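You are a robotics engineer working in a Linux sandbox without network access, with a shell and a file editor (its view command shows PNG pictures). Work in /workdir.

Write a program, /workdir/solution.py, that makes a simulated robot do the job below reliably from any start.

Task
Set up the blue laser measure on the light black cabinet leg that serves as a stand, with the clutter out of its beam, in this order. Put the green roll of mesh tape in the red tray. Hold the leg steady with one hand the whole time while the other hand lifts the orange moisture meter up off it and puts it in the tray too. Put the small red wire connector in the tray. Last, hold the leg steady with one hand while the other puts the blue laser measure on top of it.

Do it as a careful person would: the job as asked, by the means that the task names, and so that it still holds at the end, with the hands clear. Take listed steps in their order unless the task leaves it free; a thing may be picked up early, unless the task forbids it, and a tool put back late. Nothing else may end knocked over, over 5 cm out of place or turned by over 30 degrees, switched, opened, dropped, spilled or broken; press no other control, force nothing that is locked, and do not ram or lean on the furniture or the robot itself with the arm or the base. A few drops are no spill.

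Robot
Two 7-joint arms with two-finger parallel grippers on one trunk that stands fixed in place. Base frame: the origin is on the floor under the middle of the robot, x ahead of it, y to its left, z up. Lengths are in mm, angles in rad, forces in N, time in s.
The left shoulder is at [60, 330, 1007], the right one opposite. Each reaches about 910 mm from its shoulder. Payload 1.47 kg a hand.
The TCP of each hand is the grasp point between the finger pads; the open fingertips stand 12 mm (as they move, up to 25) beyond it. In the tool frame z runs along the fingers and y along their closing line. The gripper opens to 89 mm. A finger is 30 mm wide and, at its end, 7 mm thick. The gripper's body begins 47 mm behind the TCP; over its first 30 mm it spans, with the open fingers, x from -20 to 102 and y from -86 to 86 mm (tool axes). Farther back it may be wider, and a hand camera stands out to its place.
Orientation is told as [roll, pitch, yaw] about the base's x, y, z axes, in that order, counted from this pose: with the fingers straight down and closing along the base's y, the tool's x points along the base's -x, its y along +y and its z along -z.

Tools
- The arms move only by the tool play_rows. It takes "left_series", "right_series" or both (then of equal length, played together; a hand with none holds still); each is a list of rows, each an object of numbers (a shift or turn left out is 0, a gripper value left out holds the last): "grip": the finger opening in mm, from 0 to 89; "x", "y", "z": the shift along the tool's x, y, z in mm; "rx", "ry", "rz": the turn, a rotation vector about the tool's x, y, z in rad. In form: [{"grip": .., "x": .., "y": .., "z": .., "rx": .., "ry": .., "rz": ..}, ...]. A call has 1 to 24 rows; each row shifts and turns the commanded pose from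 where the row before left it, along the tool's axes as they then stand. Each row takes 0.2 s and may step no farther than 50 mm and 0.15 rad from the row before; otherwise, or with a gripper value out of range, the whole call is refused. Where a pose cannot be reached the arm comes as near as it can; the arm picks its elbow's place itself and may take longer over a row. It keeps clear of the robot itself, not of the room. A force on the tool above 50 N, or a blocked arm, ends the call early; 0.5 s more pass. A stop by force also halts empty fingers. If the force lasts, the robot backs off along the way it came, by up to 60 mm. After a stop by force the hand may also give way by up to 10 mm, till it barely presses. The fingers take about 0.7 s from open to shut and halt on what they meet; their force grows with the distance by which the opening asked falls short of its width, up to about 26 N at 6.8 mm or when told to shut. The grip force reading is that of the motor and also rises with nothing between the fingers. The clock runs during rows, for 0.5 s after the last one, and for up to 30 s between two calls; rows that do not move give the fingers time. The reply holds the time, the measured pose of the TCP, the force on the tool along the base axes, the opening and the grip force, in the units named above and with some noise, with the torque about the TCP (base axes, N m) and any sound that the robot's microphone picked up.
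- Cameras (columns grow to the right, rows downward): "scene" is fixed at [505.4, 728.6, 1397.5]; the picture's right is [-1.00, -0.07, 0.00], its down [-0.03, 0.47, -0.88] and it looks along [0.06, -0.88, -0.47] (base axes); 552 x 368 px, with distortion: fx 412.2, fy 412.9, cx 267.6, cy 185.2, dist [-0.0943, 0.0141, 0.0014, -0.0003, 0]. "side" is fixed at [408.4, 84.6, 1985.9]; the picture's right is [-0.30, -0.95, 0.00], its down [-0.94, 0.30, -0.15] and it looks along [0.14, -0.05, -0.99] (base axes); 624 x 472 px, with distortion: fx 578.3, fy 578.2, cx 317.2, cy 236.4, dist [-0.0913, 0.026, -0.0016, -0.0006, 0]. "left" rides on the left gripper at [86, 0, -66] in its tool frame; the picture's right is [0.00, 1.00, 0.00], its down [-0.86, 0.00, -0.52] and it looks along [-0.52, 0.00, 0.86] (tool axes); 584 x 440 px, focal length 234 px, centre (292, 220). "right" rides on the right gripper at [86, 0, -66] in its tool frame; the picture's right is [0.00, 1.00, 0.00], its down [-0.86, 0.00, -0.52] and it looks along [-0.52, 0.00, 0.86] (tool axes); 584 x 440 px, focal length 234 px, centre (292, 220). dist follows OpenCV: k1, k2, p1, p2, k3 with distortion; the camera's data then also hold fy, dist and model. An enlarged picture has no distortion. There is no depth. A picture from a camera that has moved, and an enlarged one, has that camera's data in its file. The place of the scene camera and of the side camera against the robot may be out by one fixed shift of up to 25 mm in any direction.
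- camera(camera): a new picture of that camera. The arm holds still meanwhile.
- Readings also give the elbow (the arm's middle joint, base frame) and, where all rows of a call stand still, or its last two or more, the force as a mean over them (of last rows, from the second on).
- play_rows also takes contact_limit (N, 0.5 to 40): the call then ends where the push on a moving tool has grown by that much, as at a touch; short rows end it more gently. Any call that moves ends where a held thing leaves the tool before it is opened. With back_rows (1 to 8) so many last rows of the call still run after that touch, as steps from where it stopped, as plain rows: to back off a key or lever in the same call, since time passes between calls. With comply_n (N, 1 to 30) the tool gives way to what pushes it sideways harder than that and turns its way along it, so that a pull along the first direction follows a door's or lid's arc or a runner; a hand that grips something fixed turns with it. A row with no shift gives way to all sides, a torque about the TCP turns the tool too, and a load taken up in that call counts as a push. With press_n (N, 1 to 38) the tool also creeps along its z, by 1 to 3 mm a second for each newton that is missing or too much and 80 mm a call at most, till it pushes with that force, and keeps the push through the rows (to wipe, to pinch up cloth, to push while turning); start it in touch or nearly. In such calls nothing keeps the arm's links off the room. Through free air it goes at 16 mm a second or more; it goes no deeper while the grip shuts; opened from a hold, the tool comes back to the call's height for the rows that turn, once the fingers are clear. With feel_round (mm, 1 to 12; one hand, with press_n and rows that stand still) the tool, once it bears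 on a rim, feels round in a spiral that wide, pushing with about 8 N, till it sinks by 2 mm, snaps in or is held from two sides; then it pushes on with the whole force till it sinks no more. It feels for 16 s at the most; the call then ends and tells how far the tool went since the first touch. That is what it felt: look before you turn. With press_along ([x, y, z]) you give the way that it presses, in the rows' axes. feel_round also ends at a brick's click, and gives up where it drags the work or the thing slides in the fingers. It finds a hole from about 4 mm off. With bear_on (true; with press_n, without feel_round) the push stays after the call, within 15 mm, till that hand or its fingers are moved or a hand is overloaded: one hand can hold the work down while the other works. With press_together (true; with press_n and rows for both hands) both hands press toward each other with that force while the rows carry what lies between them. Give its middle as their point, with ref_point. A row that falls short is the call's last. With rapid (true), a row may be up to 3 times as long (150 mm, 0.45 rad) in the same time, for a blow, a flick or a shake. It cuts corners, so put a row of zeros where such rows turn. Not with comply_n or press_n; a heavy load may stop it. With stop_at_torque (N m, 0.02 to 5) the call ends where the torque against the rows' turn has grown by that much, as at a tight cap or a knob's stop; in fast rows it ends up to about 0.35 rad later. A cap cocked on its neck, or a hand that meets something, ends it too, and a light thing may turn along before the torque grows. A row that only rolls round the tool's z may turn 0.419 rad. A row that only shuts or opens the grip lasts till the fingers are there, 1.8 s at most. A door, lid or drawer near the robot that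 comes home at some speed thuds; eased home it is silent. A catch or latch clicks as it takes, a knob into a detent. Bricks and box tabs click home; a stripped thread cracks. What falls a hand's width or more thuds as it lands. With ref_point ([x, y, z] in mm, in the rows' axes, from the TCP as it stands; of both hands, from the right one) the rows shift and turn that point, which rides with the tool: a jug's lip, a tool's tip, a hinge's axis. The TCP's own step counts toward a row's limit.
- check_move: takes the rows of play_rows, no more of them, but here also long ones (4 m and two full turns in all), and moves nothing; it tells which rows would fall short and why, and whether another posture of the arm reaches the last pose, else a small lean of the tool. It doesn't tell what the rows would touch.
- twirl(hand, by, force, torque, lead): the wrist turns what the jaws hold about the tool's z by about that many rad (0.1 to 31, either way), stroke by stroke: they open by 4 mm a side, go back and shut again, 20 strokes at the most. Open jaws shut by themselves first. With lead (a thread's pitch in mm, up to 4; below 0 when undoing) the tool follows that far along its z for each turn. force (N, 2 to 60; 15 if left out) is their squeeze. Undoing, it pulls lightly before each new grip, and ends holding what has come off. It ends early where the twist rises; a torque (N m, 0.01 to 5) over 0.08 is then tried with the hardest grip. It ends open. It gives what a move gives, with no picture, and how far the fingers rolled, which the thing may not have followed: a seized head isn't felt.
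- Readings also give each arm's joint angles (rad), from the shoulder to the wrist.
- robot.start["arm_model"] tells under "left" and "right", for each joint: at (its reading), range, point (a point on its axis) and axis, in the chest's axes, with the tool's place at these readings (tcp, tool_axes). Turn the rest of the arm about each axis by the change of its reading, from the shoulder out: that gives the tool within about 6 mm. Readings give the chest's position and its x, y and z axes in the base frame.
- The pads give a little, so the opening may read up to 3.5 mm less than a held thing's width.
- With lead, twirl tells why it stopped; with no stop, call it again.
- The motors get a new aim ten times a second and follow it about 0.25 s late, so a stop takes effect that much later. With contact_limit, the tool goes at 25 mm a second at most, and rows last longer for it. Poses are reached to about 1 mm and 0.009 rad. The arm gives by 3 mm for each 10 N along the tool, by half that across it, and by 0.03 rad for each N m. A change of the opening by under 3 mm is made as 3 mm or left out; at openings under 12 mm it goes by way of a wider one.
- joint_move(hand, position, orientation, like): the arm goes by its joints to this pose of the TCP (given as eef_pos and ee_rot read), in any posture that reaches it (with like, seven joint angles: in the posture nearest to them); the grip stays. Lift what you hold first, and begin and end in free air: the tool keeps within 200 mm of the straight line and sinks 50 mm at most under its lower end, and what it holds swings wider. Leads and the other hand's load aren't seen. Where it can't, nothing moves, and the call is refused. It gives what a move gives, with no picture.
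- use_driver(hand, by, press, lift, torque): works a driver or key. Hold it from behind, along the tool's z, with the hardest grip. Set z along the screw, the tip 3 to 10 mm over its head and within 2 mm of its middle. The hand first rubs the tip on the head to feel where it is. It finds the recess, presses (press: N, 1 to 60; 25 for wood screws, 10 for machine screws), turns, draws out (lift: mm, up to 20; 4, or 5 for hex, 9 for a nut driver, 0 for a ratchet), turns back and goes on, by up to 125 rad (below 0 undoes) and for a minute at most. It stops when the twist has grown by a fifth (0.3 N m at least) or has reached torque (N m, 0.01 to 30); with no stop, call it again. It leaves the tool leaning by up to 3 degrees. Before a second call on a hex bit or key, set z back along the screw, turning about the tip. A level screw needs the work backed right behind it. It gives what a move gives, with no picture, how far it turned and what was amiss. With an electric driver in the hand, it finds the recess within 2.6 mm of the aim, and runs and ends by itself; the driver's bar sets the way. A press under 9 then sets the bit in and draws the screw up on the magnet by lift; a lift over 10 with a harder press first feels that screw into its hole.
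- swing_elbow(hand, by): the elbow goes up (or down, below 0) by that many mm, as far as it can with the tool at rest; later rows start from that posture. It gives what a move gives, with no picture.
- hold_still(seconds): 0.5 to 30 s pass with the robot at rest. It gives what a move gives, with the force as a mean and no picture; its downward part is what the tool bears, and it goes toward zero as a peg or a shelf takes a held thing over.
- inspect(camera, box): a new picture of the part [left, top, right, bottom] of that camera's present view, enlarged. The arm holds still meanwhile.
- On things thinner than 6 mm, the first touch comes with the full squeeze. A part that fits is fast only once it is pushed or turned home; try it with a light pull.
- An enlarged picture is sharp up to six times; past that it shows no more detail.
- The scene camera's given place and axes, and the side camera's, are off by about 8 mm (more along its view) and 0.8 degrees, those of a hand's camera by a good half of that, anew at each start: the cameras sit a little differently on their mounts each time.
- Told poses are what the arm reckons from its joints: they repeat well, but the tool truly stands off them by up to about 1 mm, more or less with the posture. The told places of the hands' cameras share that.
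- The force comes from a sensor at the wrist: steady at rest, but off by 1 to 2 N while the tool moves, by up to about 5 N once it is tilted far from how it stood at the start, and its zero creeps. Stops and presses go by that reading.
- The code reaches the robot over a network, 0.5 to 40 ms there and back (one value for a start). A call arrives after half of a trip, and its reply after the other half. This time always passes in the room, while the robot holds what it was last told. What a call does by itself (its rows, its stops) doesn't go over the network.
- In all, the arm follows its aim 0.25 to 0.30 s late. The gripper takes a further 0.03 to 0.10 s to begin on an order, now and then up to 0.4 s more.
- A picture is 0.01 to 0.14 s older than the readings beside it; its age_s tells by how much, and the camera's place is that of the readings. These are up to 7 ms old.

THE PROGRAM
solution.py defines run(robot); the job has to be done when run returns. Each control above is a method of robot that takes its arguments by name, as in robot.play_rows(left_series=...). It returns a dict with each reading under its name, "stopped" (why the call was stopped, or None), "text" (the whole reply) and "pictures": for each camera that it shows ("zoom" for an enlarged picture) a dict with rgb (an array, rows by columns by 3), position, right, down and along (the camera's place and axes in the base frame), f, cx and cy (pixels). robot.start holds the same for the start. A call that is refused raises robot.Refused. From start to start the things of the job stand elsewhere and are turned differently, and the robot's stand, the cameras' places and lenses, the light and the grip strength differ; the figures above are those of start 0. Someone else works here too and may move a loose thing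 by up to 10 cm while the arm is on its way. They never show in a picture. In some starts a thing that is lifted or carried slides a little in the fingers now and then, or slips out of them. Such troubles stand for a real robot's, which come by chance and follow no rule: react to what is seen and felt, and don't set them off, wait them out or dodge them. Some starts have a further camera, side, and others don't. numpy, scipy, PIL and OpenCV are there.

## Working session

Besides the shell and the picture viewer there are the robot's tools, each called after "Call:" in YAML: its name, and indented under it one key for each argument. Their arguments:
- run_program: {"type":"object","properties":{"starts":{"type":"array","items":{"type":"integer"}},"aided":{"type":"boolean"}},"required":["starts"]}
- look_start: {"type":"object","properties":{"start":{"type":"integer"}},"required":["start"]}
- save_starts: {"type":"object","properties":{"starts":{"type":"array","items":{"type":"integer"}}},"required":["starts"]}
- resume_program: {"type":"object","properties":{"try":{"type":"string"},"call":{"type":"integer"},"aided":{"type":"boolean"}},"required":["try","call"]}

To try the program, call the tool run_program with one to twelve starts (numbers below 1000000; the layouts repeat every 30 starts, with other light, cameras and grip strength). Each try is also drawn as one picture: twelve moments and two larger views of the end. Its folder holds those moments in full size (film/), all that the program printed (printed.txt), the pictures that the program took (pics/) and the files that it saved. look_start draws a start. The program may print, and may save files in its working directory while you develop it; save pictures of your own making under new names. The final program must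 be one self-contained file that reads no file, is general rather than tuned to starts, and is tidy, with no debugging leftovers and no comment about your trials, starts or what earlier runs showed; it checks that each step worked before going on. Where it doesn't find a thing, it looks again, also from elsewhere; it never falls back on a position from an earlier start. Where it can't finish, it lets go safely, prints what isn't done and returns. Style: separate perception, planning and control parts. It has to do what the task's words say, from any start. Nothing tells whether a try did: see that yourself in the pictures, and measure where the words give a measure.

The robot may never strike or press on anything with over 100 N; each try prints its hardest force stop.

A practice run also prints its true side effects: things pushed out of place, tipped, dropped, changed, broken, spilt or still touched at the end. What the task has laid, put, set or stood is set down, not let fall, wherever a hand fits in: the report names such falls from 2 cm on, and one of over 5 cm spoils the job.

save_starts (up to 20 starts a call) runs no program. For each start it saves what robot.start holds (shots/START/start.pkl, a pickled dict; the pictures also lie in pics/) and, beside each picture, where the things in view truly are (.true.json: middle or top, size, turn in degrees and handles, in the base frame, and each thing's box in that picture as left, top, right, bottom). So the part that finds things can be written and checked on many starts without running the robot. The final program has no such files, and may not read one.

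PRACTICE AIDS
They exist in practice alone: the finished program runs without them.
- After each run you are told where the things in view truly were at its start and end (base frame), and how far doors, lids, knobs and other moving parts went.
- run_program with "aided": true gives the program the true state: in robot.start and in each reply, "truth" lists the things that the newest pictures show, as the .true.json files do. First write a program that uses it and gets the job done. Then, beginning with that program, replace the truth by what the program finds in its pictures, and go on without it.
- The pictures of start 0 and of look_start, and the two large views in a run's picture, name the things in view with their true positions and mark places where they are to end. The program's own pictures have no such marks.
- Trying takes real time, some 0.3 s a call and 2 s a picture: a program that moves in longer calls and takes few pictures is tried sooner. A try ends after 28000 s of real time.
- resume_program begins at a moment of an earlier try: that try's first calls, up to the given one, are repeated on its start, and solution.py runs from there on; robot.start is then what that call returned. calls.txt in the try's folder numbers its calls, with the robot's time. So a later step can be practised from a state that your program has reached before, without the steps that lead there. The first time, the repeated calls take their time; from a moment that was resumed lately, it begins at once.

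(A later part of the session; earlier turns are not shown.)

```bash
cd /workdir && ls && wc -l src/*.py && cat src/f_task.py
```

```text
bench.pkl
build.py
cal0.pkl
cal1.pkl
cal2.pkl
col.py
dev.py
ed.py
ev.py
exp_base.py
fg.py
gr.py
lib.py
m1.py
m2.py
m3.py
m4.py
m5.py
mont.py
ov.py
p0.py
par.sh
pics
q1.py
q2.py
q3.py
q4.py
q5.py
q6.py
q7.py
rect.py
rp.py
runs
shots
show.py
show2.py
solution.py
src
start0
t1.py
t2.py
t3.py
t4.py
t5.py
t6.py
t7.py
t8.py
t9.py
tile.py
tr.sh
tri.py
v
wr.py
x_arm.py
x_drag.py
x_self.py
x_sheet.py
   357 src/a_geometry.py
   501 src/b_perception.py
   136 src/c_arm.py
   782 src/d_plan.py
    52 src/dev_hooks.py
   105 src/e_control.py
   671 src/f_task.py
  2604 total


# ======================================================================================
# The task
# ======================================================================================

class Setback(Exception):
    """Something went wrong; the step starts again from a fresh look."""


class Moved(Setback):
    """A thing is not where the plan has it."""


class Unfinished(Exception):
    """A step can't be done."""


def displacement(thing, before, after):
    """How far the parts of a thing have moved, leaving out the turn of a round one."""
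    distance, angle = apart(before, after)
    if thing.round:
        angle = length(after[:3, 2] - before[:3, 2])
    return distance + angle * thing.radius


class Lookout:
    """Keeps the model of the room in step with what the cameras show.

    doubts tells how far each thing's place may be off, lost holds the things that are not
    where the model has them, fallen those that have slipped, and load is the thing in a hand.
    """

    def __init__(self, driver):
        start = driver.readings
        chest = pose_of(start["chest position"], np.array(start["chest axes"]).T)
        self.driver = driver
        self.room = Room({hand: Arm(start["arm_model"][hand], chest) for hand in HANDS})
        self.mounts = {camera: np.zeros(6) for camera in start["pictures"]}
        self.fixed_cameras = [camera for camera in start["pictures"] if camera not in HANDS]
        self.doubts = {}
        self.lost = set()
        self.fallen = set()
        self.load = None

    def now(self):
        """The room with the arms where they stand."""
        driver = self.driver
        for hand, arm in self.room.arms.items():
            joints, _ = arm.solve(driver.tool(hand)[None], driver.joints(hand)[None], rounds=3)
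            self.room.stances[hand] = joints[0], driver.gap(hand)
        return self.room

    def shoot(self, camera, picture=None):
        room, load = self.now(), self.load
        things = dict(room.poses)
        if load:
            things[load.thing] = self.driver.tool(load.hand) @ load.held
        bodies = np.vstack([room.body(hand) for hand in HANDS if hand != camera])
        gap = self.driver.gap(camera) if camera in HANDS else None
        picture = picture or self.driver.picture(camera)
        shot = Shot(camera, picture, self.mounts, gap, bodies, things, room.bench)
        keep_shot(self, shot, picture)  #DEV
        return shot

    def shoot_fixed(self):
        return [self.shoot(camera) for camera in self.fixed_cameras]

    def take_stock(self, shots):
        """Find the large things and the bench, and correct the cameras' mounts on them."""
        room = self.room
        for thing in (TRAY, METER, TAPE, LASER):
            if thing not in room.poses:
                rests = [(LEG_TOP if thing is METER else BENCH_TOP, UPRIGHT)]
                found = filter(None, (find(thing, [shot], rests) for shot in shots))
                best = max(found, default=None,
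                           key=lambda one: merit(one) + 0.3 * (one.shots[0].camera != "scene"))
                room.poses.update({thing: best.pose} if best else {})
        if METER in room.poses and LEG not in room.poses:
            room.poses[LEG] = LEG.standing(*room.poses[METER][:2, 3], BENCH_TOP)
        for sighting in align_cameras(shots, room.poses.items()):
            room.poses[sighting.shape] = sighting.pose
        bench = find_bench(shots, room.poses.items())
        room.bench = room.bench if bench is None else bench
        note('bench', room.bench[:2, 3], np.degrees(heading(room.bench[:, 0])), {c: m * [1, 1, 1, 57.3, 57.3, 57.3] for c, m in self.mounts.items()})  #DEV

    def over_tray(self, pose, margin=0.0):
        tray = self.room.poses.get(TRAY)
        return tray is not None and from_box((invert(tray) @ pose)[:3, 3], *TRAY_INSIDE) < margin

    def spot(self, thing, shots):
        """Look for a thing all over these pictures; tells whether it was found."""
        poses = self.room.poses
        bearers = {BENCH_TOP: None}
        if TRAY in poses and thing in (TAPE, METER, LASER):
            bearers[TRAY_FLOOR] = TRAY
        if LEG in poses and thing in (METER, LASER):
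            bearers[LEG_TOP] = LEG
        if TAPE in poses and thing in self.fallen - {TAPE}:
            bearers[poses[TAPE][2, 3] + TAPE.size[2] / 2] = TAPE

        def allowed(pose):
            bearer = bearers[min(bearers, key=lambda level: abs(level - thing.foot(pose)))]
            if bearer in (LEG, TAPE):
                return length((pose - poses[bearer])[:2, 3]) < (130 if bearer is LEG else 80)
            return (self.room.over_bench(pose[None, :3, 3], -15)[0]
                    and (TRAY_FLOOR not in bearers or self.over_tray(pose) == (bearer is TRAY)))

        attitudes = ATTITUDES[thing] if thing in self.fallen or thing is CONNECTOR else [UPRIGHT]
        known = {one: pose for one, pose in poses.items()
                 if thing is CONNECTOR and one in (TRAY, LASER, METER, TAPE)}
        close = all(shot.camera in HANDS for shot in shots)
        found = find(thing, shots, list(itertools.product(bearers, attitudes)), known, allowed,
                     may_lean=close and thing in self.fallen - {CONNECTOR})
        note_sight(self, 'spot', thing, shots, found)  #DEV
        if found is not None:
            self.record(found)
        return found is not None

    def record(self, sighting):
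        """Note where a thing is seen; what lies in the tray goes with it."""
        poses, thing, pose = self.room.poses, sighting.shape, sighting.pose
        if thing is TRAY and TRAY in poses:
            pose = pose @ turn(z=np.pi * (pose[:3, 0] @ poses[TRAY][:3, 0] < 0))
            if displacement(TRAY, poses[TRAY], pose) > 15:
                for one in [one for one in poses if one is not TRAY and self.over_tray(poses[one])]:
                    self.expect(one, pose @ invert(poses[TRAY]) @ poses[one])
        poses[thing], self.doubts[thing] = pose, doubt(sighting)
        self.lost.discard(thing)

    def expect(self, thing, pose):
        """Note where a thing should be after it was handled."""
        self.room.poses[thing], self.doubts[thing] = pose, np.inf
        self.lost.discard(thing)

    def observe(self, shots):
        """Check the things against these pictures; gives those that are seen."""
        poses, seen = self.room.poses, set()
        for thing in list(poses):
            if thing is CONNECTOR and self.over_tray(poses[thing]):
                continue
            sighting = refit(thing, poses[thing], shots)
            if sighting.in_view < 0.15:
                continue
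            note_sight(self, 'fit', thing, shots, sighting)  #DEV
            clear_view = sighting.in_view > 0.45 and doubt(sighting) < (
                4 if shots[0].camera in HANDS else 10)
            if sighting.support > 0.38:
                seen.add(thing)
                moved = displacement(thing, poses[thing], sighting.pose)
                if sighting.in_view > 0.3 and sighting.support > 0.45 and doubt(sighting) < max(
                        1.3 * self.doubts.get(thing, 2.5), moved / 2.5):
                    self.record(sighting)
            elif clear_view and self.spot(thing, shots):
                seen.add(thing)
            elif clear_view:
                self.lost.add(thing)
        self.lost -= seen
        return seen

    def weigh_up_load(self, shot):
        """Measure how the held thing lies in the hand."""
        load = self.load
        held = None if load.thing is CONNECTOR else find_in_hand(load.thing, shot, load.held)
        if held is not None:
            load.held = held
            shot.things[load.thing] = shot.tool @ held

    def lose_load(self):
        """Note that the held thing has fallen, somewhere under the hand."""
        load, self.load = self.load, None
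        x, y, _ = (self.driver.tool(load.hand) @ load.held)[:3, 3]
        self.expect(load.thing, load.thing.standing(x, y, BENCH_TOP))
        self.lost.add(load.thing)
        self.fallen.add(load.thing)


class Hands:
    """The moves of the hands, each checked as it goes.

    hold is the grasp of the hand that steadies the leg; trails are the ways the hands came in.
    """

    def __init__(self, driver, lookout):
        self.driver, self.lookout, self.room = driver, lookout, lookout.room
        self.hold = None
        self.trails = {hand: [] for hand in HANDS}

    def space(self, hand):
        return Workspace(self.lookout.now(), hand)

    def free(self):
        return [hand for hand in HANDS if not (self.hold and self.hold.hand == hand)]

    def travel(self, hand, joints):
        """Move an empty hand through free air; tells whether there was a way."""
        space = self.space(hand)
        if apart(self.driver.tool(hand), space.arm.tool(joints))[0] < 5 and np.allclose(
                space.joints, joints, atol=0.15):
            return True
        stops = plan_travel(space, space.joints, joints, space.gap)
        note('no way') if stops is None else None  #DEV
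        for stop in stops or ():
            self.trails[hand] = []
            stopped = self.driver.swing(hand, space.arm, stop)
            if stopped:
                raise Setback(f"the {hand} arm was stopped: {stopped}")
        return stops is not None

    def park(self, *hands):
        for hand in hands:
            home = home_joints(self.room.arms[hand], hand)
            if not self.travel(hand, home):
                self.back_out(hand)
            if self.travel(hand, home):
                self.driver.set_gap(hand, OPEN)

    def view(self, hand, point, unlike=()):
        """Bring a hand's camera to a view of a point; gives its azimuth, or None."""
        views = [view for view in plan_views(self.space(hand), point)
                 if all(abs(wrap(view.azimuth - azimuth)) > 0.9 for azimuth in unlike)]
        for view in views[:4]:
            if self.travel(hand, view.joints):
                self.driver.set_gap(hand, OPEN)
                return view.azimuth
        return None

    def follow(self, hand, waypoints, **options):
        for waypoint in waypoints:
            stopped = self.driver.glide(hand, waypoint, **options)
            distance, angle = apart(self.driver.tool(hand), waypoint)
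            if stopped or distance > 6 or angle > 0.06:
                raise Setback(f"the {hand} hand was stopped: {stopped or 'it fell short'}")

    def back_out(self, hand):
        """Take an empty hand out from among the things."""
        space = self.space(hand)
        way = plan_way_out(space, space.joints, space.gap, 80)
        trail, self.trails[hand] = self.trails[hand], []
        blind = trail[::-1] or [self.driver.tool(hand) @ shift(z=-25)]
        for waypoint in way.waypoints if way else blind:
            self.driver.glide(hand, waypoint, step=12)

    def watch(self, hand, thing, planned):
        """Check by the hand's camera that all stands as planned; gives the thing's small shift."""
        lookout, poses = self.lookout, self.room.poses
        for _ in range(2):
            lookout.observe([lookout.shoot(hand)])
            moved = [one for one, pose in planned.items()
                     if displacement(one, pose, poses[one]) > (8 if one is thing else 14)]
            moved += [thing] * (thing in lookout.lost)
            if not moved:
                if thing.round:
                    return shift(*(poses[thing] - planned[thing])[:3, 3])
                return poses[thing] @ invert(planned[thing])
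            self.driver.pause(0.6)
        raise Moved(f"the {moved[0].name} is not where it was")

    def approach(self, grasp, way_in, thing, planned):
        """Bring the fingers to a thing, following it with the camera on the way."""
        hand, driver = grasp.hand, self.driver
        driver.set_gap(hand, grasp.opening)
        if not self.travel(hand, way_in.path[-1]):
            raise Setback(f"there is no way to the {thing.name}")
        way = way_in.waypoints[::-1] + [grasp.tool]
        if apart(*way[-2:])[0] > 50:
            way.insert(-1, blend(*way[-2:], 0.5))
        for waypoint in way[1:]:
            moved = self.watch(hand, thing, planned)
            self.trails[hand].append(driver.tool(hand))
            self.follow(hand, [moved @ waypoint], step=8, contact_limit=5)
        moved = self.watch(hand, thing, planned)
        if apart(moved @ grasp.tool, driver.tool(hand))[0] > 2:
            self.follow(hand, [moved @ grasp.tool], step=3, contact_limit=5)
        return moved

    def take_hold(self, hold, planned):
        self.approach(hold, hold.way_in, LEG, planned)
        gap = self.driver.squeeze(hold.hand, hold.width)
        if abs(gap - hold.width) > 9:
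            self.driver.let_go(hold.hand, hold.opening)
            raise Setback("the fingers missed the leg")
        self.hold = hold

    def release_hold(self):
        hold, self.hold = self.hold, None
        if hold:
            self.driver.let_go(hold.hand, hold.opening)
            self.back_out(hold.hand)
            self.lookout.observe([self.lookout.shoot(hold.hand)])
            self.park(hold.hand)

    def pick(self, plan, thing, planned):
        grasp, hand = plan.grasp, plan.grasp.hand
        self.approach(grasp, plan.way_in, thing, planned)
        gap = self.driver.squeeze(hand, grasp.width)
        note('gripped', thing.name, gap, grasp.width)  #DEV
        if not -8 < gap - grasp.width < (8 if thing.round else 3):
            self.driver.let_go(hand, grasp.opening)
            self.lookout.lost.add(thing)
            self.lookout.fallen.update({thing} & {CONNECTOR})
            raise Setback(f"the fingers missed the {thing.name}")
        self.lookout.load = SimpleNamespace(hand=hand, thing=thing, held=grasp.held, width=gap,
                                            origin=self.room.poses.pop(thing))
        self.trails[hand] = []
        off = self.driver.tool(hand) @ invert(grasp.tool)
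        self.convey([off @ waypoint for waypoint in plan.lift.waypoints], step=5)

    def convey(self, waypoints, **options):
        """Move the loaded hand, and check that the load is still in it."""
        try:
            self.follow(self.lookout.load.hand, waypoints, **options)
        finally:
            self.check_grip()

    def check_grip(self):
        load = self.lookout.load
< truncated lines 384-406 >
...livery', delivery.cost, 'short', delivery.short, 'cl', delivery.carry.clearance, delivery.target[:3, 3])  #DEV
            self.convey(delivery.carry.waypoints[:-1])
            self.look_past_load()
            if displacement(thing, held, load.held) < 7 and all(
                    displacement(one, pose, poses[one]) < 4 for one, pose in planned.items()
                    if length((pose - delivery.target)[:2, 3]) < one.radius + 150):
                delivery.tool = delivery.tool @ held @ invert(load.held)
                return delivery
        raise Setback(f"there is no way to set the {thing.name} down")

    def deliver(self, targets):
        """Set the load down on a target by touch, let go and back out."""
        load, driver = self.lookout.load, self.driver
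        hand, thing = load.hand, load.thing
        delivery = self.bring_over(targets)
        down = delivery.tool
        over = shift(z=driver.tool(hand)[2, 3] - down[2, 3]) @ down
        self.convey([over], step=8)
        touched = (driver.glide(hand, shift(z=6) @ down, step=5, contact_limit=3.5)
                   or driver.glide(hand, shift(z=0 if delivery.short else -5) @ down, step=1.5,
                                   contact_limit=2.5))
        self.check_grip()
        note('set down', bool(touched), (driver.tool(hand) - down)[:3, 3])  #DEV
        if touched and driver.tool(hand)[2, 3] - down[2, 3] > 12:
            self.convey([over], step=8)
            raise Setback(f"the {thing.name} met something on the way down")
        driver.let_go(hand, delivery.opening)
        self.lookout.load = None
        self.lookout.expect(thing, delivery.target)
        off = shift(*(driver.tool(hand) - delivery.way_out.tools[0])[:3, 3])
        self.follow(hand, [off @ waypoint for waypoint in delivery.way_out.waypoints], step=12)

    def put_aside(self):
        """Set the load down on the free bench."""
        load = self.lookout.load
        self.deliver(lambda room, thing, _: bench_targets(
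            Workspace(room.imagined({thing: load.origin}), load.hand), thing))

    def put_down_here(self):
        """Lower the load till something bears it, and let go."""
        load, driver = self.lookout.load, self.driver
        tool = driver.tool(load.hand)
        drop = load.thing.foot(tool @ load.held) - BENCH_TOP + 3
        driver.glide(load.hand, shift(z=-drop) @ tool, step=4, contact_limit=3)
        driver.let_go(load.hand, load.width + 14)
        self.lookout.lose_load()
        self.back_out(load.hand)

    def drag(self, plan, thing, planned):
        """Slide a thing over the bench with the fingertips on its top."""
        hand, driver = plan.touch.hand, self.driver
        above = self.approach(plan.touch, plan.way_in, thing, planned) @ plan.touch.tool
        if not driver.glide(hand, shift(z=-14) @ above, step=1.5, contact_limit=3):
            raise Setback(f"the fingertips missed the {thing.name}")
        start = driver.tool(hand)
        driver.drag(hand, plan.slide, force=4)
        self.trails[hand] = []
        slide = shift(*(driver.tool(hand) - start)[:2, 3])
        self.lookout.expect(thing, slide @ self.room.poses[thing])
        driver.glide(hand, shift(z=9) @ driver.tool(hand), step=4)
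        self.back_out(hand)


# A plan that costs more than fair is worth bringing the thing nearer first.
STEPS = (SimpleNamespace(thing=TAPE, goal=TRAY, steadied=False, fair=5.0),
         SimpleNamespace(thing=METER, goal=TRAY, steadied=True, fair=6.5),
         SimpleNamespace(thing=CONNECTOR, goal=TRAY, steadied=False, fair=5.5),
         SimpleNamespace(thing=LASER, goal=LEG, steadied=True, fair=4.5))


def described(step):
    return f"put the {step.thing.name} {'in' if step.goal is TRAY else 'on'} the {step.goal.name}"


class Job:
    """The steps of the job, and what is done when one goes wrong."""

    ATTEMPTS = 10
    HEADROOM = 8.0

    def __init__(self, robot):
        self.driver = Driver(robot)
        self.lookout = Lookout(self.driver)
        self.hands = Hands(self.driver, self.lookout)
        self.room = self.lookout.room
        self.tape_ends = (-1, 1)

    def find_bearings(self):
        """Find the bench from where the hands start, turning their cameras about if need be."""
        driver, lookout = self.driver, self.lookout
        shots = [lookout.shoot(*pair) for pair in driver.readings["pictures"].items()]
        lookout.take_stock(shots)
        for spin in (turn(y=0.4), turn(z=0.7), turn(z=-1.4)):
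            if self.room.bench is not None:
                break
            for hand in HANDS:
                driver.glide(hand, driver.tool(hand) @ spin)
                shots.append(lookout.shoot(hand))
            lookout.take_stock(shots)
        if self.room.bench is None:
            raise Unfinished("the bench can't be found")

    def survey(self):
        """Look over the bench with each hand's camera from two sides."""
        room, lookout, hands = self.room, self.lookout, self.hands
        middle = carry(room.bench, np.array([[-270.0, 190, 30]]))[0]
        hands.park(*HANDS)
        shots = lookout.shoot_fixed()
        for hand in HANDS:
            azimuths = []
            for _ in range(2):
                azimuth = hands.view(hand, middle, azimuths)
                if azimuth is not None:
                    azimuths.append(azimuth)
                    shots.append(lookout.shoot(hand))
            hands.park(hand)
        lookout.take_stock(shots)
        close = [shot for shot in shots if shot.camera in HANDS] or shots
        lookout.observe(close)
        if not lookout.spot(CONNECTOR, close):
            lookout.spot(CONNECTOR, shots)
        room.clutter = find_clutter(shots, room.poses.items(), room.bench)
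        note_clutter(room)  #DEV

    def look_for(self, thing, spots):
        """View these places one after another till a thing is found; tells whether it is."""
        room, lookout, hands = self.room, self.lookout, self.hands
        azimuths = []
        for spot in spots:
            for hand in sorted(hands.free(), key=lambda h: length(spot - room.arms[h].shoulder)):
                hands.park(*set(hands.free()) - {hand})
                azimuth = hands.view(hand, spot, azimuths[-1:])
                if azimuth is not None:
                    azimuths.append(azimuth)
                    shot = lookout.shoot(hand)
                    if lookout.spot(thing, [shot]):
                        lookout.observe([shot])
                        return True
                    break
        return False

    def search(self, thing):
        """Find a thing with a hand's camera: where it should be, and then all over the bench."""
        room, lookout = self.room, self.lookout
        last = room.poses.get(thing)
        for views in (1, 3) if last is not None else ():
            if self.look_for(thing, [last[:3, 3]] * views):
                return
            lookout.fallen.update({thing} - {TRAY, LEG})
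        if lookout.spot(thing, lookout.shoot_fixed()):
            if self.look_for(thing, [room.poses[thing][:3, 3]] * 2):
                return
        if self.look_for(thing, carry(room.bench, corners((-380, -620, -150), (170, 400), (0,)))):
            return
        if thing is CONNECTOR and last is not None and lookout.over_tray(last, margin=40):
            # It fell at the tray and is nowhere outside it; red on red doesn't show.
            lookout.expect(thing, thing.standing(*room.poses[TRAY][:2, 3], TRAY_FLOOR))
        elif self.hands.hold:
            self.hands.release_hold()
            self.search(thing)
        else:
            room.poses.pop(thing, None)
            raise Unfinished(f"the {thing.name} can't be found")

    def locate(self, *things):
        for thing in things:
            if thing in self.lookout.lost or thing not in self.room.poses:
                self.search(thing)

    def is_done(self, step):
        poses, thing = self.room.poses, step.thing
        if thing not in poses or step.goal not in poses or thing in self.lookout.lost:
            return False
        pose = invert(poses[step.goal]) @ poses[thing]
        if step.goal is LEG:
            return length(pose[:2, 3]) < 14 and abs(thing.foot(poses[thing]) - LEG_TOP) < 5
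        leaves_room = thing is not TAPE or abs(pose[0, 3]) > 34 or self.is_done(STEPS[1])
        return (from_box(carry(pose, thing.skin), *TRAY_INSIDE).max() < 8
                and thing.foot(poses[thing]) < TRAY_FLOOR + 8 and leaves_room)

    def targets(self, step):
        """The function that gives the places for the step's thing."""
        if step.goal is LEG:
            return leg_targets
        return functools.partial(tray_targets, ends=self.tape_ends)

    def plan_step(self, step, room):
        thing, hands = step.thing, self.hands
        targets = self.targets(step)(room, thing, resting_attitude(thing, room.poses[thing]))
        planner = plan_steadied if step.steadied and not hands.hold else plan_alone
        middle = (room.poses[thing] + room.poses[step.goal])[:3, 3] / 2
        best = None
        for hand in sorted(hands.free(), key=lambda h: length(middle - room.arms[h].shoulder)):
            best = cheapest([best, planner(Workspace(room, hand), thing, targets)])
            if best and best.cost < (4.2 if best.hold else 2.5):
                break
        return best

    def choose_tape_end(self):
        """Give the tape the end of the tray that suits it and the meter best."""
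        room, costs = self.lookout.now().lowered(self.HEADROOM), {}
        for end in (-1, 1):
            self.tape_ends = (end,)
            after = room.imagined({TAPE: room.poses[TRAY] @ shift(45 * end, 0, -1)})
            tape, meter = self.plan_step(STEPS[0], room), self.plan_step(STEPS[1], after)
            costs[end] = (min(tape.cost, 7) if tape else 8) + (meter.cost if meter else 20)
        self.tape_ends = (min(costs, key=costs.get),)
        note('tape end', costs)  #DEV

    @contextlib.contextmanager
    def trying(self, grasp):
        """Make a grasp less attractive if it goes wrong."""
        try:
            yield
        except Setback as setback:
            self.room.mishaps[grasp.hand, grasp.kind] += not isinstance(setback, Moved)
            raise

    def is_worth_it(self, detour, plan):
        if plan is None:
            return detour.then is not None or not self.hands.hold
        return detour.cost < plan.cost + 2 and detour.then.cost < plan.cost - 0.8

    def relocate(self, detour, thing, planned):
        if hasattr(detour, "touch"):
            self.hands.drag(detour, thing, planned)
        else:
            with self.trying(detour.grasp):
                self.hands.pick(detour, thing, planned)
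                self.hands.deliver(lambda *_: detour.targets)
        self.search(thing)

    def carry_out(self, plan, step, planned):
        lookout, hands, thing, hand = self.lookout, self.hands, step.thing, plan.grasp.hand
        if plan.hold:
            with self.trying(plan.hold):
                hands.take_hold(plan.hold, planned)
        with self.trying(plan.grasp):
            hands.pick(plan, thing, planned)
            hands.deliver(self.targets(step))
        if thing not in lookout.observe([lookout.shoot(hand)]) and thing is not CONNECTOR:
            lookout.lost.add(thing)
            lookout.fallen.add(thing)

    def attempt(self, step):
        """Do a step, or bring its thing to a better place for it."""
        hands, thing = self.hands, step.thing
        room, planned = self.lookout.now(), dict(self.room.poses)
        wary = room.lowered(self.HEADROOM)
        plan = self.plan_step(step, wary) or self.plan_step(step, room)
        note_plan(plan)  #DEV
        if (plan is None or plan.cost > step.fair) and planned[thing][2, 3] < LEG_TOP:
            detour = plan_relocation(wary, thing, hands.free(),
                                     functools.partial(self.plan_step, step))
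            note_plan(detour)  #DEV
            if detour and self.is_worth_it(detour, plan):
                return self.relocate(detour, thing, planned)
        if plan is not None:
            return self.carry_out(plan, step, planned)
        if hands.hold:
            return hands.release_hold()
        raise Unfinished(f"the hands can't get at the {thing.name}")

    def recover(self):
        """Set down what a hand holds, and take the working hands out from among the things."""
        hands = self.hands
        if self.lookout.load:
            thing = self.lookout.load.thing
            hands.put_aside()
            self.lookout.lost.add(thing)
        for hand in hands.free():
            space = hands.space(hand)
            if hands.trails[hand] or space.clearance(space.joints[None], space.gap) < 12:
                hands.back_out(hand)

    def accomplish(self, step):
        """Work at a step till it is seen to be done and the leg is let go again."""
        hands, lookout = self.hands, self.lookout
        for _ in range(self.ATTEMPTS + 1):
            try:
                self.recover()
                self.locate(step.goal, step.thing, *[LEG] * step.steadied)
                hands.park(*hands.free())
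                if self.is_done(step):
                    hands.release_hold()
                    self.locate(step.thing)
                if self.is_done(step):
                    return
                lookout.observe(lookout.shoot_fixed())
                self.locate(step.goal, step.thing, *[LEG] * step.steadied)
                hands.park(*hands.free())
                self.attempt(step)
            except Setback as setback:
                print(f"Trying again to {described(step)}: {setback}")
                note('SETBACK', setback)  #DEV
        raise Unfinished("it went wrong too often")

    def do(self):
        self.find_bearings()
        self.survey()
        self.locate(TRAY, TAPE, METER, LEG)
        self.hands.park(*HANDS)
        self.choose_tape_end()
        for step in STEPS:
            note('=====', step.thing.name)  #DEV
            self.accomplish(step)

    def give_up(self):
        """Set down what is held, let go of the leg and draw the arms in."""
        hands, lookout = self.hands, self.lookout
        if self.room.bench is None:
            return
        for action in (self.recover, lambda: lookout.load and hands.put_down_here(),
                       hands.release_hold, lambda: hands.park(*HANDS)):
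            with contextlib.suppress(Setback, self.driver.robot.Refused):
                action()


def run(robot):
    start_trace(robot)  #DEV
    job = Job(robot)
    try:
        job.do()
    except (Setback, Unfinished, robot.Refused) as reason:
        print("Stopping:", reason)
        note('STOP', reason)  #DEV
        job.give_up()
    undone = [step for step in STEPS if not job.is_done(step)]
    for step in undone:
        print("Not done:", described(step))
    if not undone:
        print("All four steps are done.")
```

```bash
cd /workdir && cat src/e_control.py && cat src/dev_hooks.py
```

```text
# ======================================================================================
# Control
# ======================================================================================

FINGERS_DOWN = np.diag([-1.0, 1.0, -1.0])


class Driver:
    """The robot's controls in terms of poses, and its latest readings.

    Each move gives the reason why it stopped early, or None.
    """

    def __init__(self, robot):
        self.robot = robot
        self.readings = dict(robot.start)

    def tool(self, hand):
        spin = Rotation.from_euler("xyz", self.readings[hand + "_ee_rot"]).as_matrix()
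        return pose_of(self.readings[hand + "_eef_pos"], spin @ FINGERS_DOWN)

    def joints(self, hand):
        return np.array(self.readings[hand + "_joint angles"], float)

    def gap(self, hand):
        return float(np.clip(self.readings[hand + "_finger_gap"], 0, OPEN))

    def picture(self, camera):
        return self.robot.camera(camera=camera)["pictures"][camera]

    def command(self, control, **arguments):
        reply = getattr(self.robot, control)(**arguments)
        self.readings.update(reply)
        trace_call(self, control, arguments, reply)  #DEV
        return reply["stopped"]

    def pause(self, seconds):
        self.command("hold_still", seconds=seconds)

    def pass_through(self, hand, poses, **options):
        """Take the tool through these poses, one row each."""
        rows = []
        for start, end in zip([self.tool(hand)] + list(poses), poses):
            step = invert(start) @ end
            values = np.r_[step[:3, 3], Rotation.from_matrix(step[:3, :3]).as_rotvec()]
            rows.append(dict(zip(("x", "y", "z", "rx", "ry", "rz"), values.tolist())))
        for first in range(0, len(rows), 24):
            series = {hand + "_series": rows[first:first + 24]}
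            stopped = self.command("play_rows", **series, **options)
            if stopped:
                return stopped
        return None

    def glide(self, hand, goal, step=30.0, **options):
        """Move the tool straight to a pose; long steps start and end gently."""
        start = self.tool(hand)
        distance, angle = apart(start, goal)
        if distance < 0.7 and angle < 0.006:
            return None
        count = int(np.ceil(max(distance / step, angle / min(0.13, step / 200))))
        shares = np.r_[0.3, 0.7, np.ones(count - 1), 0.7, 0.3] if step > 8 else np.ones(count)
        return self.pass_through(hand, blend(start, goal, np.cumsum(shares) / shares.sum()), **options)

    def swing(self, hand, arm, joints):
        """Move an arm by its joints, or along the same way by rows where that is refused."""
        tool = arm.tool(joints)
        angles = Rotation.from_matrix(tool[:3, :3] @ FINGERS_DOWN).as_euler("xyz")
        try:
            return self.command("joint_move", hand=hand, position=tool[:3, 3].tolist(),
                                orientation=angles.tolist(), like=joints.tolist())
        except self.robot.Refused as refusal:  #DEV
            note('REFUSED', refusal)  #DEV
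            way = list(arm.tool(np.linspace(self.joints(hand), joints, 12)[1:]))  #DEV
            return self.pass_through(hand, subdivided([self.tool(hand)] + way, 35, 0.13)[1:])  #DEV
        except self.robot.Refused:
            way = list(arm.tool(np.linspace(self.joints(hand), joints, 12)[1:]))
            return self.pass_through(hand, subdivided([self.tool(hand)] + way, 35, 0.13)[1:])

    def grip(self, hand, *gaps):
        """Take the fingers through these openings."""
        rows = [{"grip": float(np.clip(gap, 0, OPEN))} for gap in gaps]
        return self.command("play_rows", **{hand + "_series": rows})

    def set_gap(self, hand, gap):
        if abs(self.gap(hand) - gap) > 2.5:
            self.grip(hand, gap)

    def squeeze(self, hand, width):
        """Close on something of about this width, slowly where the pads meet it."""
        self.grip(hand, *np.arange(min(self.gap(hand) - 3, width + 15), width - 7, -3), 0)
        return self.gap(hand)

    def let_go(self, hand, opening):
        """Open the fingers, slowly at first."""
        gap = self.gap(hand)
        self.grip(hand, *np.arange(gap + 1, min(opening - 3, gap + 14), 3), opening)

    def drag(self, hand, slide, force):
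        """Shift the tool over the bench while it presses down."""
        tool = self.tool(hand)
        poses = subdivided([tool, slide @ tool], 7, 1)[1:]
        return self.pass_through(hand, poses, press_n=force,
                                 press_along=(-UP @ tool[:3, :3]).tolist())


import pickle, time, re
np.set_printoptions(precision=1, suppress=True, linewidth=220)
DEV = SimpleNamespace(n=0, shots=0, file=None, truth={}, t0=time.time(), clock=0, robot=None)
TRUE = {TRAY: 'punch list tray', TAPE: 'mesh tape', METER: 'moisture meter', LASER: 'laser measure', CONNECTOR: 'wire connector', LEG: 'cabinet leg'}
def note(*a):
    if DEV.file:
        print('%5.1f|%4.0f' % (DEV.clock, time.process_time()), *[('%.2f' % x if isinstance(x, (float, np.floating)) else x) for x in a], file=DEV.file, flush=True)
def start_trace(robot):
    DEV.file = open('trace.txt', 'w')
    pickle.dump({k: robot.start[k] for k in ('arm_model', 'chest position', 'chest axes')}, open('robot.pkl', 'wb'))
    def picture(self, camera):
        reply = self.robot.camera(camera=camera); DEV.raw = reply.get('truth')
        return reply['pictures'][camera]
    Driver.picture = picture; DEV.raw = robot.start.get('truth')
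def true_pose(thing):
    raw = DEV.raw
    if isinstance(raw, dict): raw = raw.get('things')
    for t in raw or ():
        if t['name'] == TRUE[thing] and 'centre' in t:
            return shift(*t['centre']) @ turn(z=np.radians(t['yaw'])) @ shift(-7.5 if thing is METER else 0)
def trace_call(driver, control, arguments, reply):
    DEV.n += 1; DEV.clock = reply['clock']
    h = arguments.get('hand') or ('left' if 'left_series' in arguments else 'right')
    rows = arguments.get(h + '_series', [])
    extra = [l for l in reply['text'].split('\n') if l.strip() and not l.startswith(('left_', 'right_', 'chest', 'clock')) and 'joints allow a turn' not in l and not l.startswith('stopped')]
    dq = ' dq %.2f' % np.abs(driver.joints(h) - arguments['like']).max() if 'like' in arguments else ''
    note('  >', h[0], control[:5], len(rows), driver.tool(h)[:3, 3], 'F', np.array(reply[h + '_wrist_force']), 'g', driver.gap(h), dq, (reply['stopped'] or '')[:110], ' '.join(extra)[:260])
def dump_room(room):
    return dict(bench=room.bench, poses={k.name: v for k, v in room.poses.items()}, stances=dict(room.stances), clutter=None if room.clutter is None else room.clutter.data)
def keep_shot(job, shot, picture):
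    DEV.shots += 1; shot.number = DEV.shots; DEV.room = job.room
    shot.truth = {k: true_pose(k) for k in TRUE}
    pickle.dump(dict(camera=shot.camera, picture=picture, mounts=dict(job.mounts), gap=shot.gap, bodies=shot.bodies, things={k.name: v for k, v in shot.things.items()}, truth={k.name: v for k, v in shot.truth.items()}, load=job.load and job.load.thing.name, room=dump_room(job.room)), open('s%03d.pkl' % DEV.shots, 'wb'))
def off_truth(shot, thing, pose):
    t = shot.truth[thing]
    return '' if t is None else 'err %s' % (pose - t)[:3, 3]
def note_sight(job, what, thing, shots, found):
    old = job.room.poses.get(thing)
    note('     ', what, thing.name.split()[-1], ','.join(s.camera[0] + str(s.number) for s in shots), *(('none',) if found is None else (found.pose[:3, 3], '%.0f' % np.degrees(heading(found.pose[:, 0])), 'up %.0f' % found.pose[2, 2], 'sup', found.support, 'view', found.in_view, 'moved', '-' if old is None else apart(old, found.pose)[0], off_truth(shots[-1], thing, found.pose))))
def note_clutter(room):
    if room.clutter is not None:
        p = carry(invert(room.bench), np.c_[room.clutter.data, np.zeros(room.clutter.n)])
        note('clutter', len(p), p.min(0)[:2], p.max(0)[:2])
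def note_plan(p):
    DEV.plans = getattr(DEV, 'plans', 0) + 1
    pickle.dump(dump_room(DEV.room), open('p%02d.pkl' % DEV.plans, 'wb'))
    if not p: return note('PLAN', DEV.plans, 'none')
    if hasattr(p, 'touch'): return note('PLAN', DEV.plans, 'drag', p.touch.hand, p.slide[:2, 3], p.cost)
    g = p.grasp; d = p.delivery
    note('PLAN', DEV.plans, '%s %.1f(g%.1f t%.0f x%.0f o%d|d%.1f sh%d cl%.0f)' % (g.hand[0], p.cost, g.cost, np.degrees(np.arccos(-g.tool[2, 2])), length(g.held[:3, 3]), g.opening - g.width, d.cost, d.short, d.carry.clearance), p.hold and 'hold %.1f spare %.0f slope %.0f' % (p.hold.cost, p.spare, np.degrees(np.arcsin(-p.hold.tool[2, 2]))))
```

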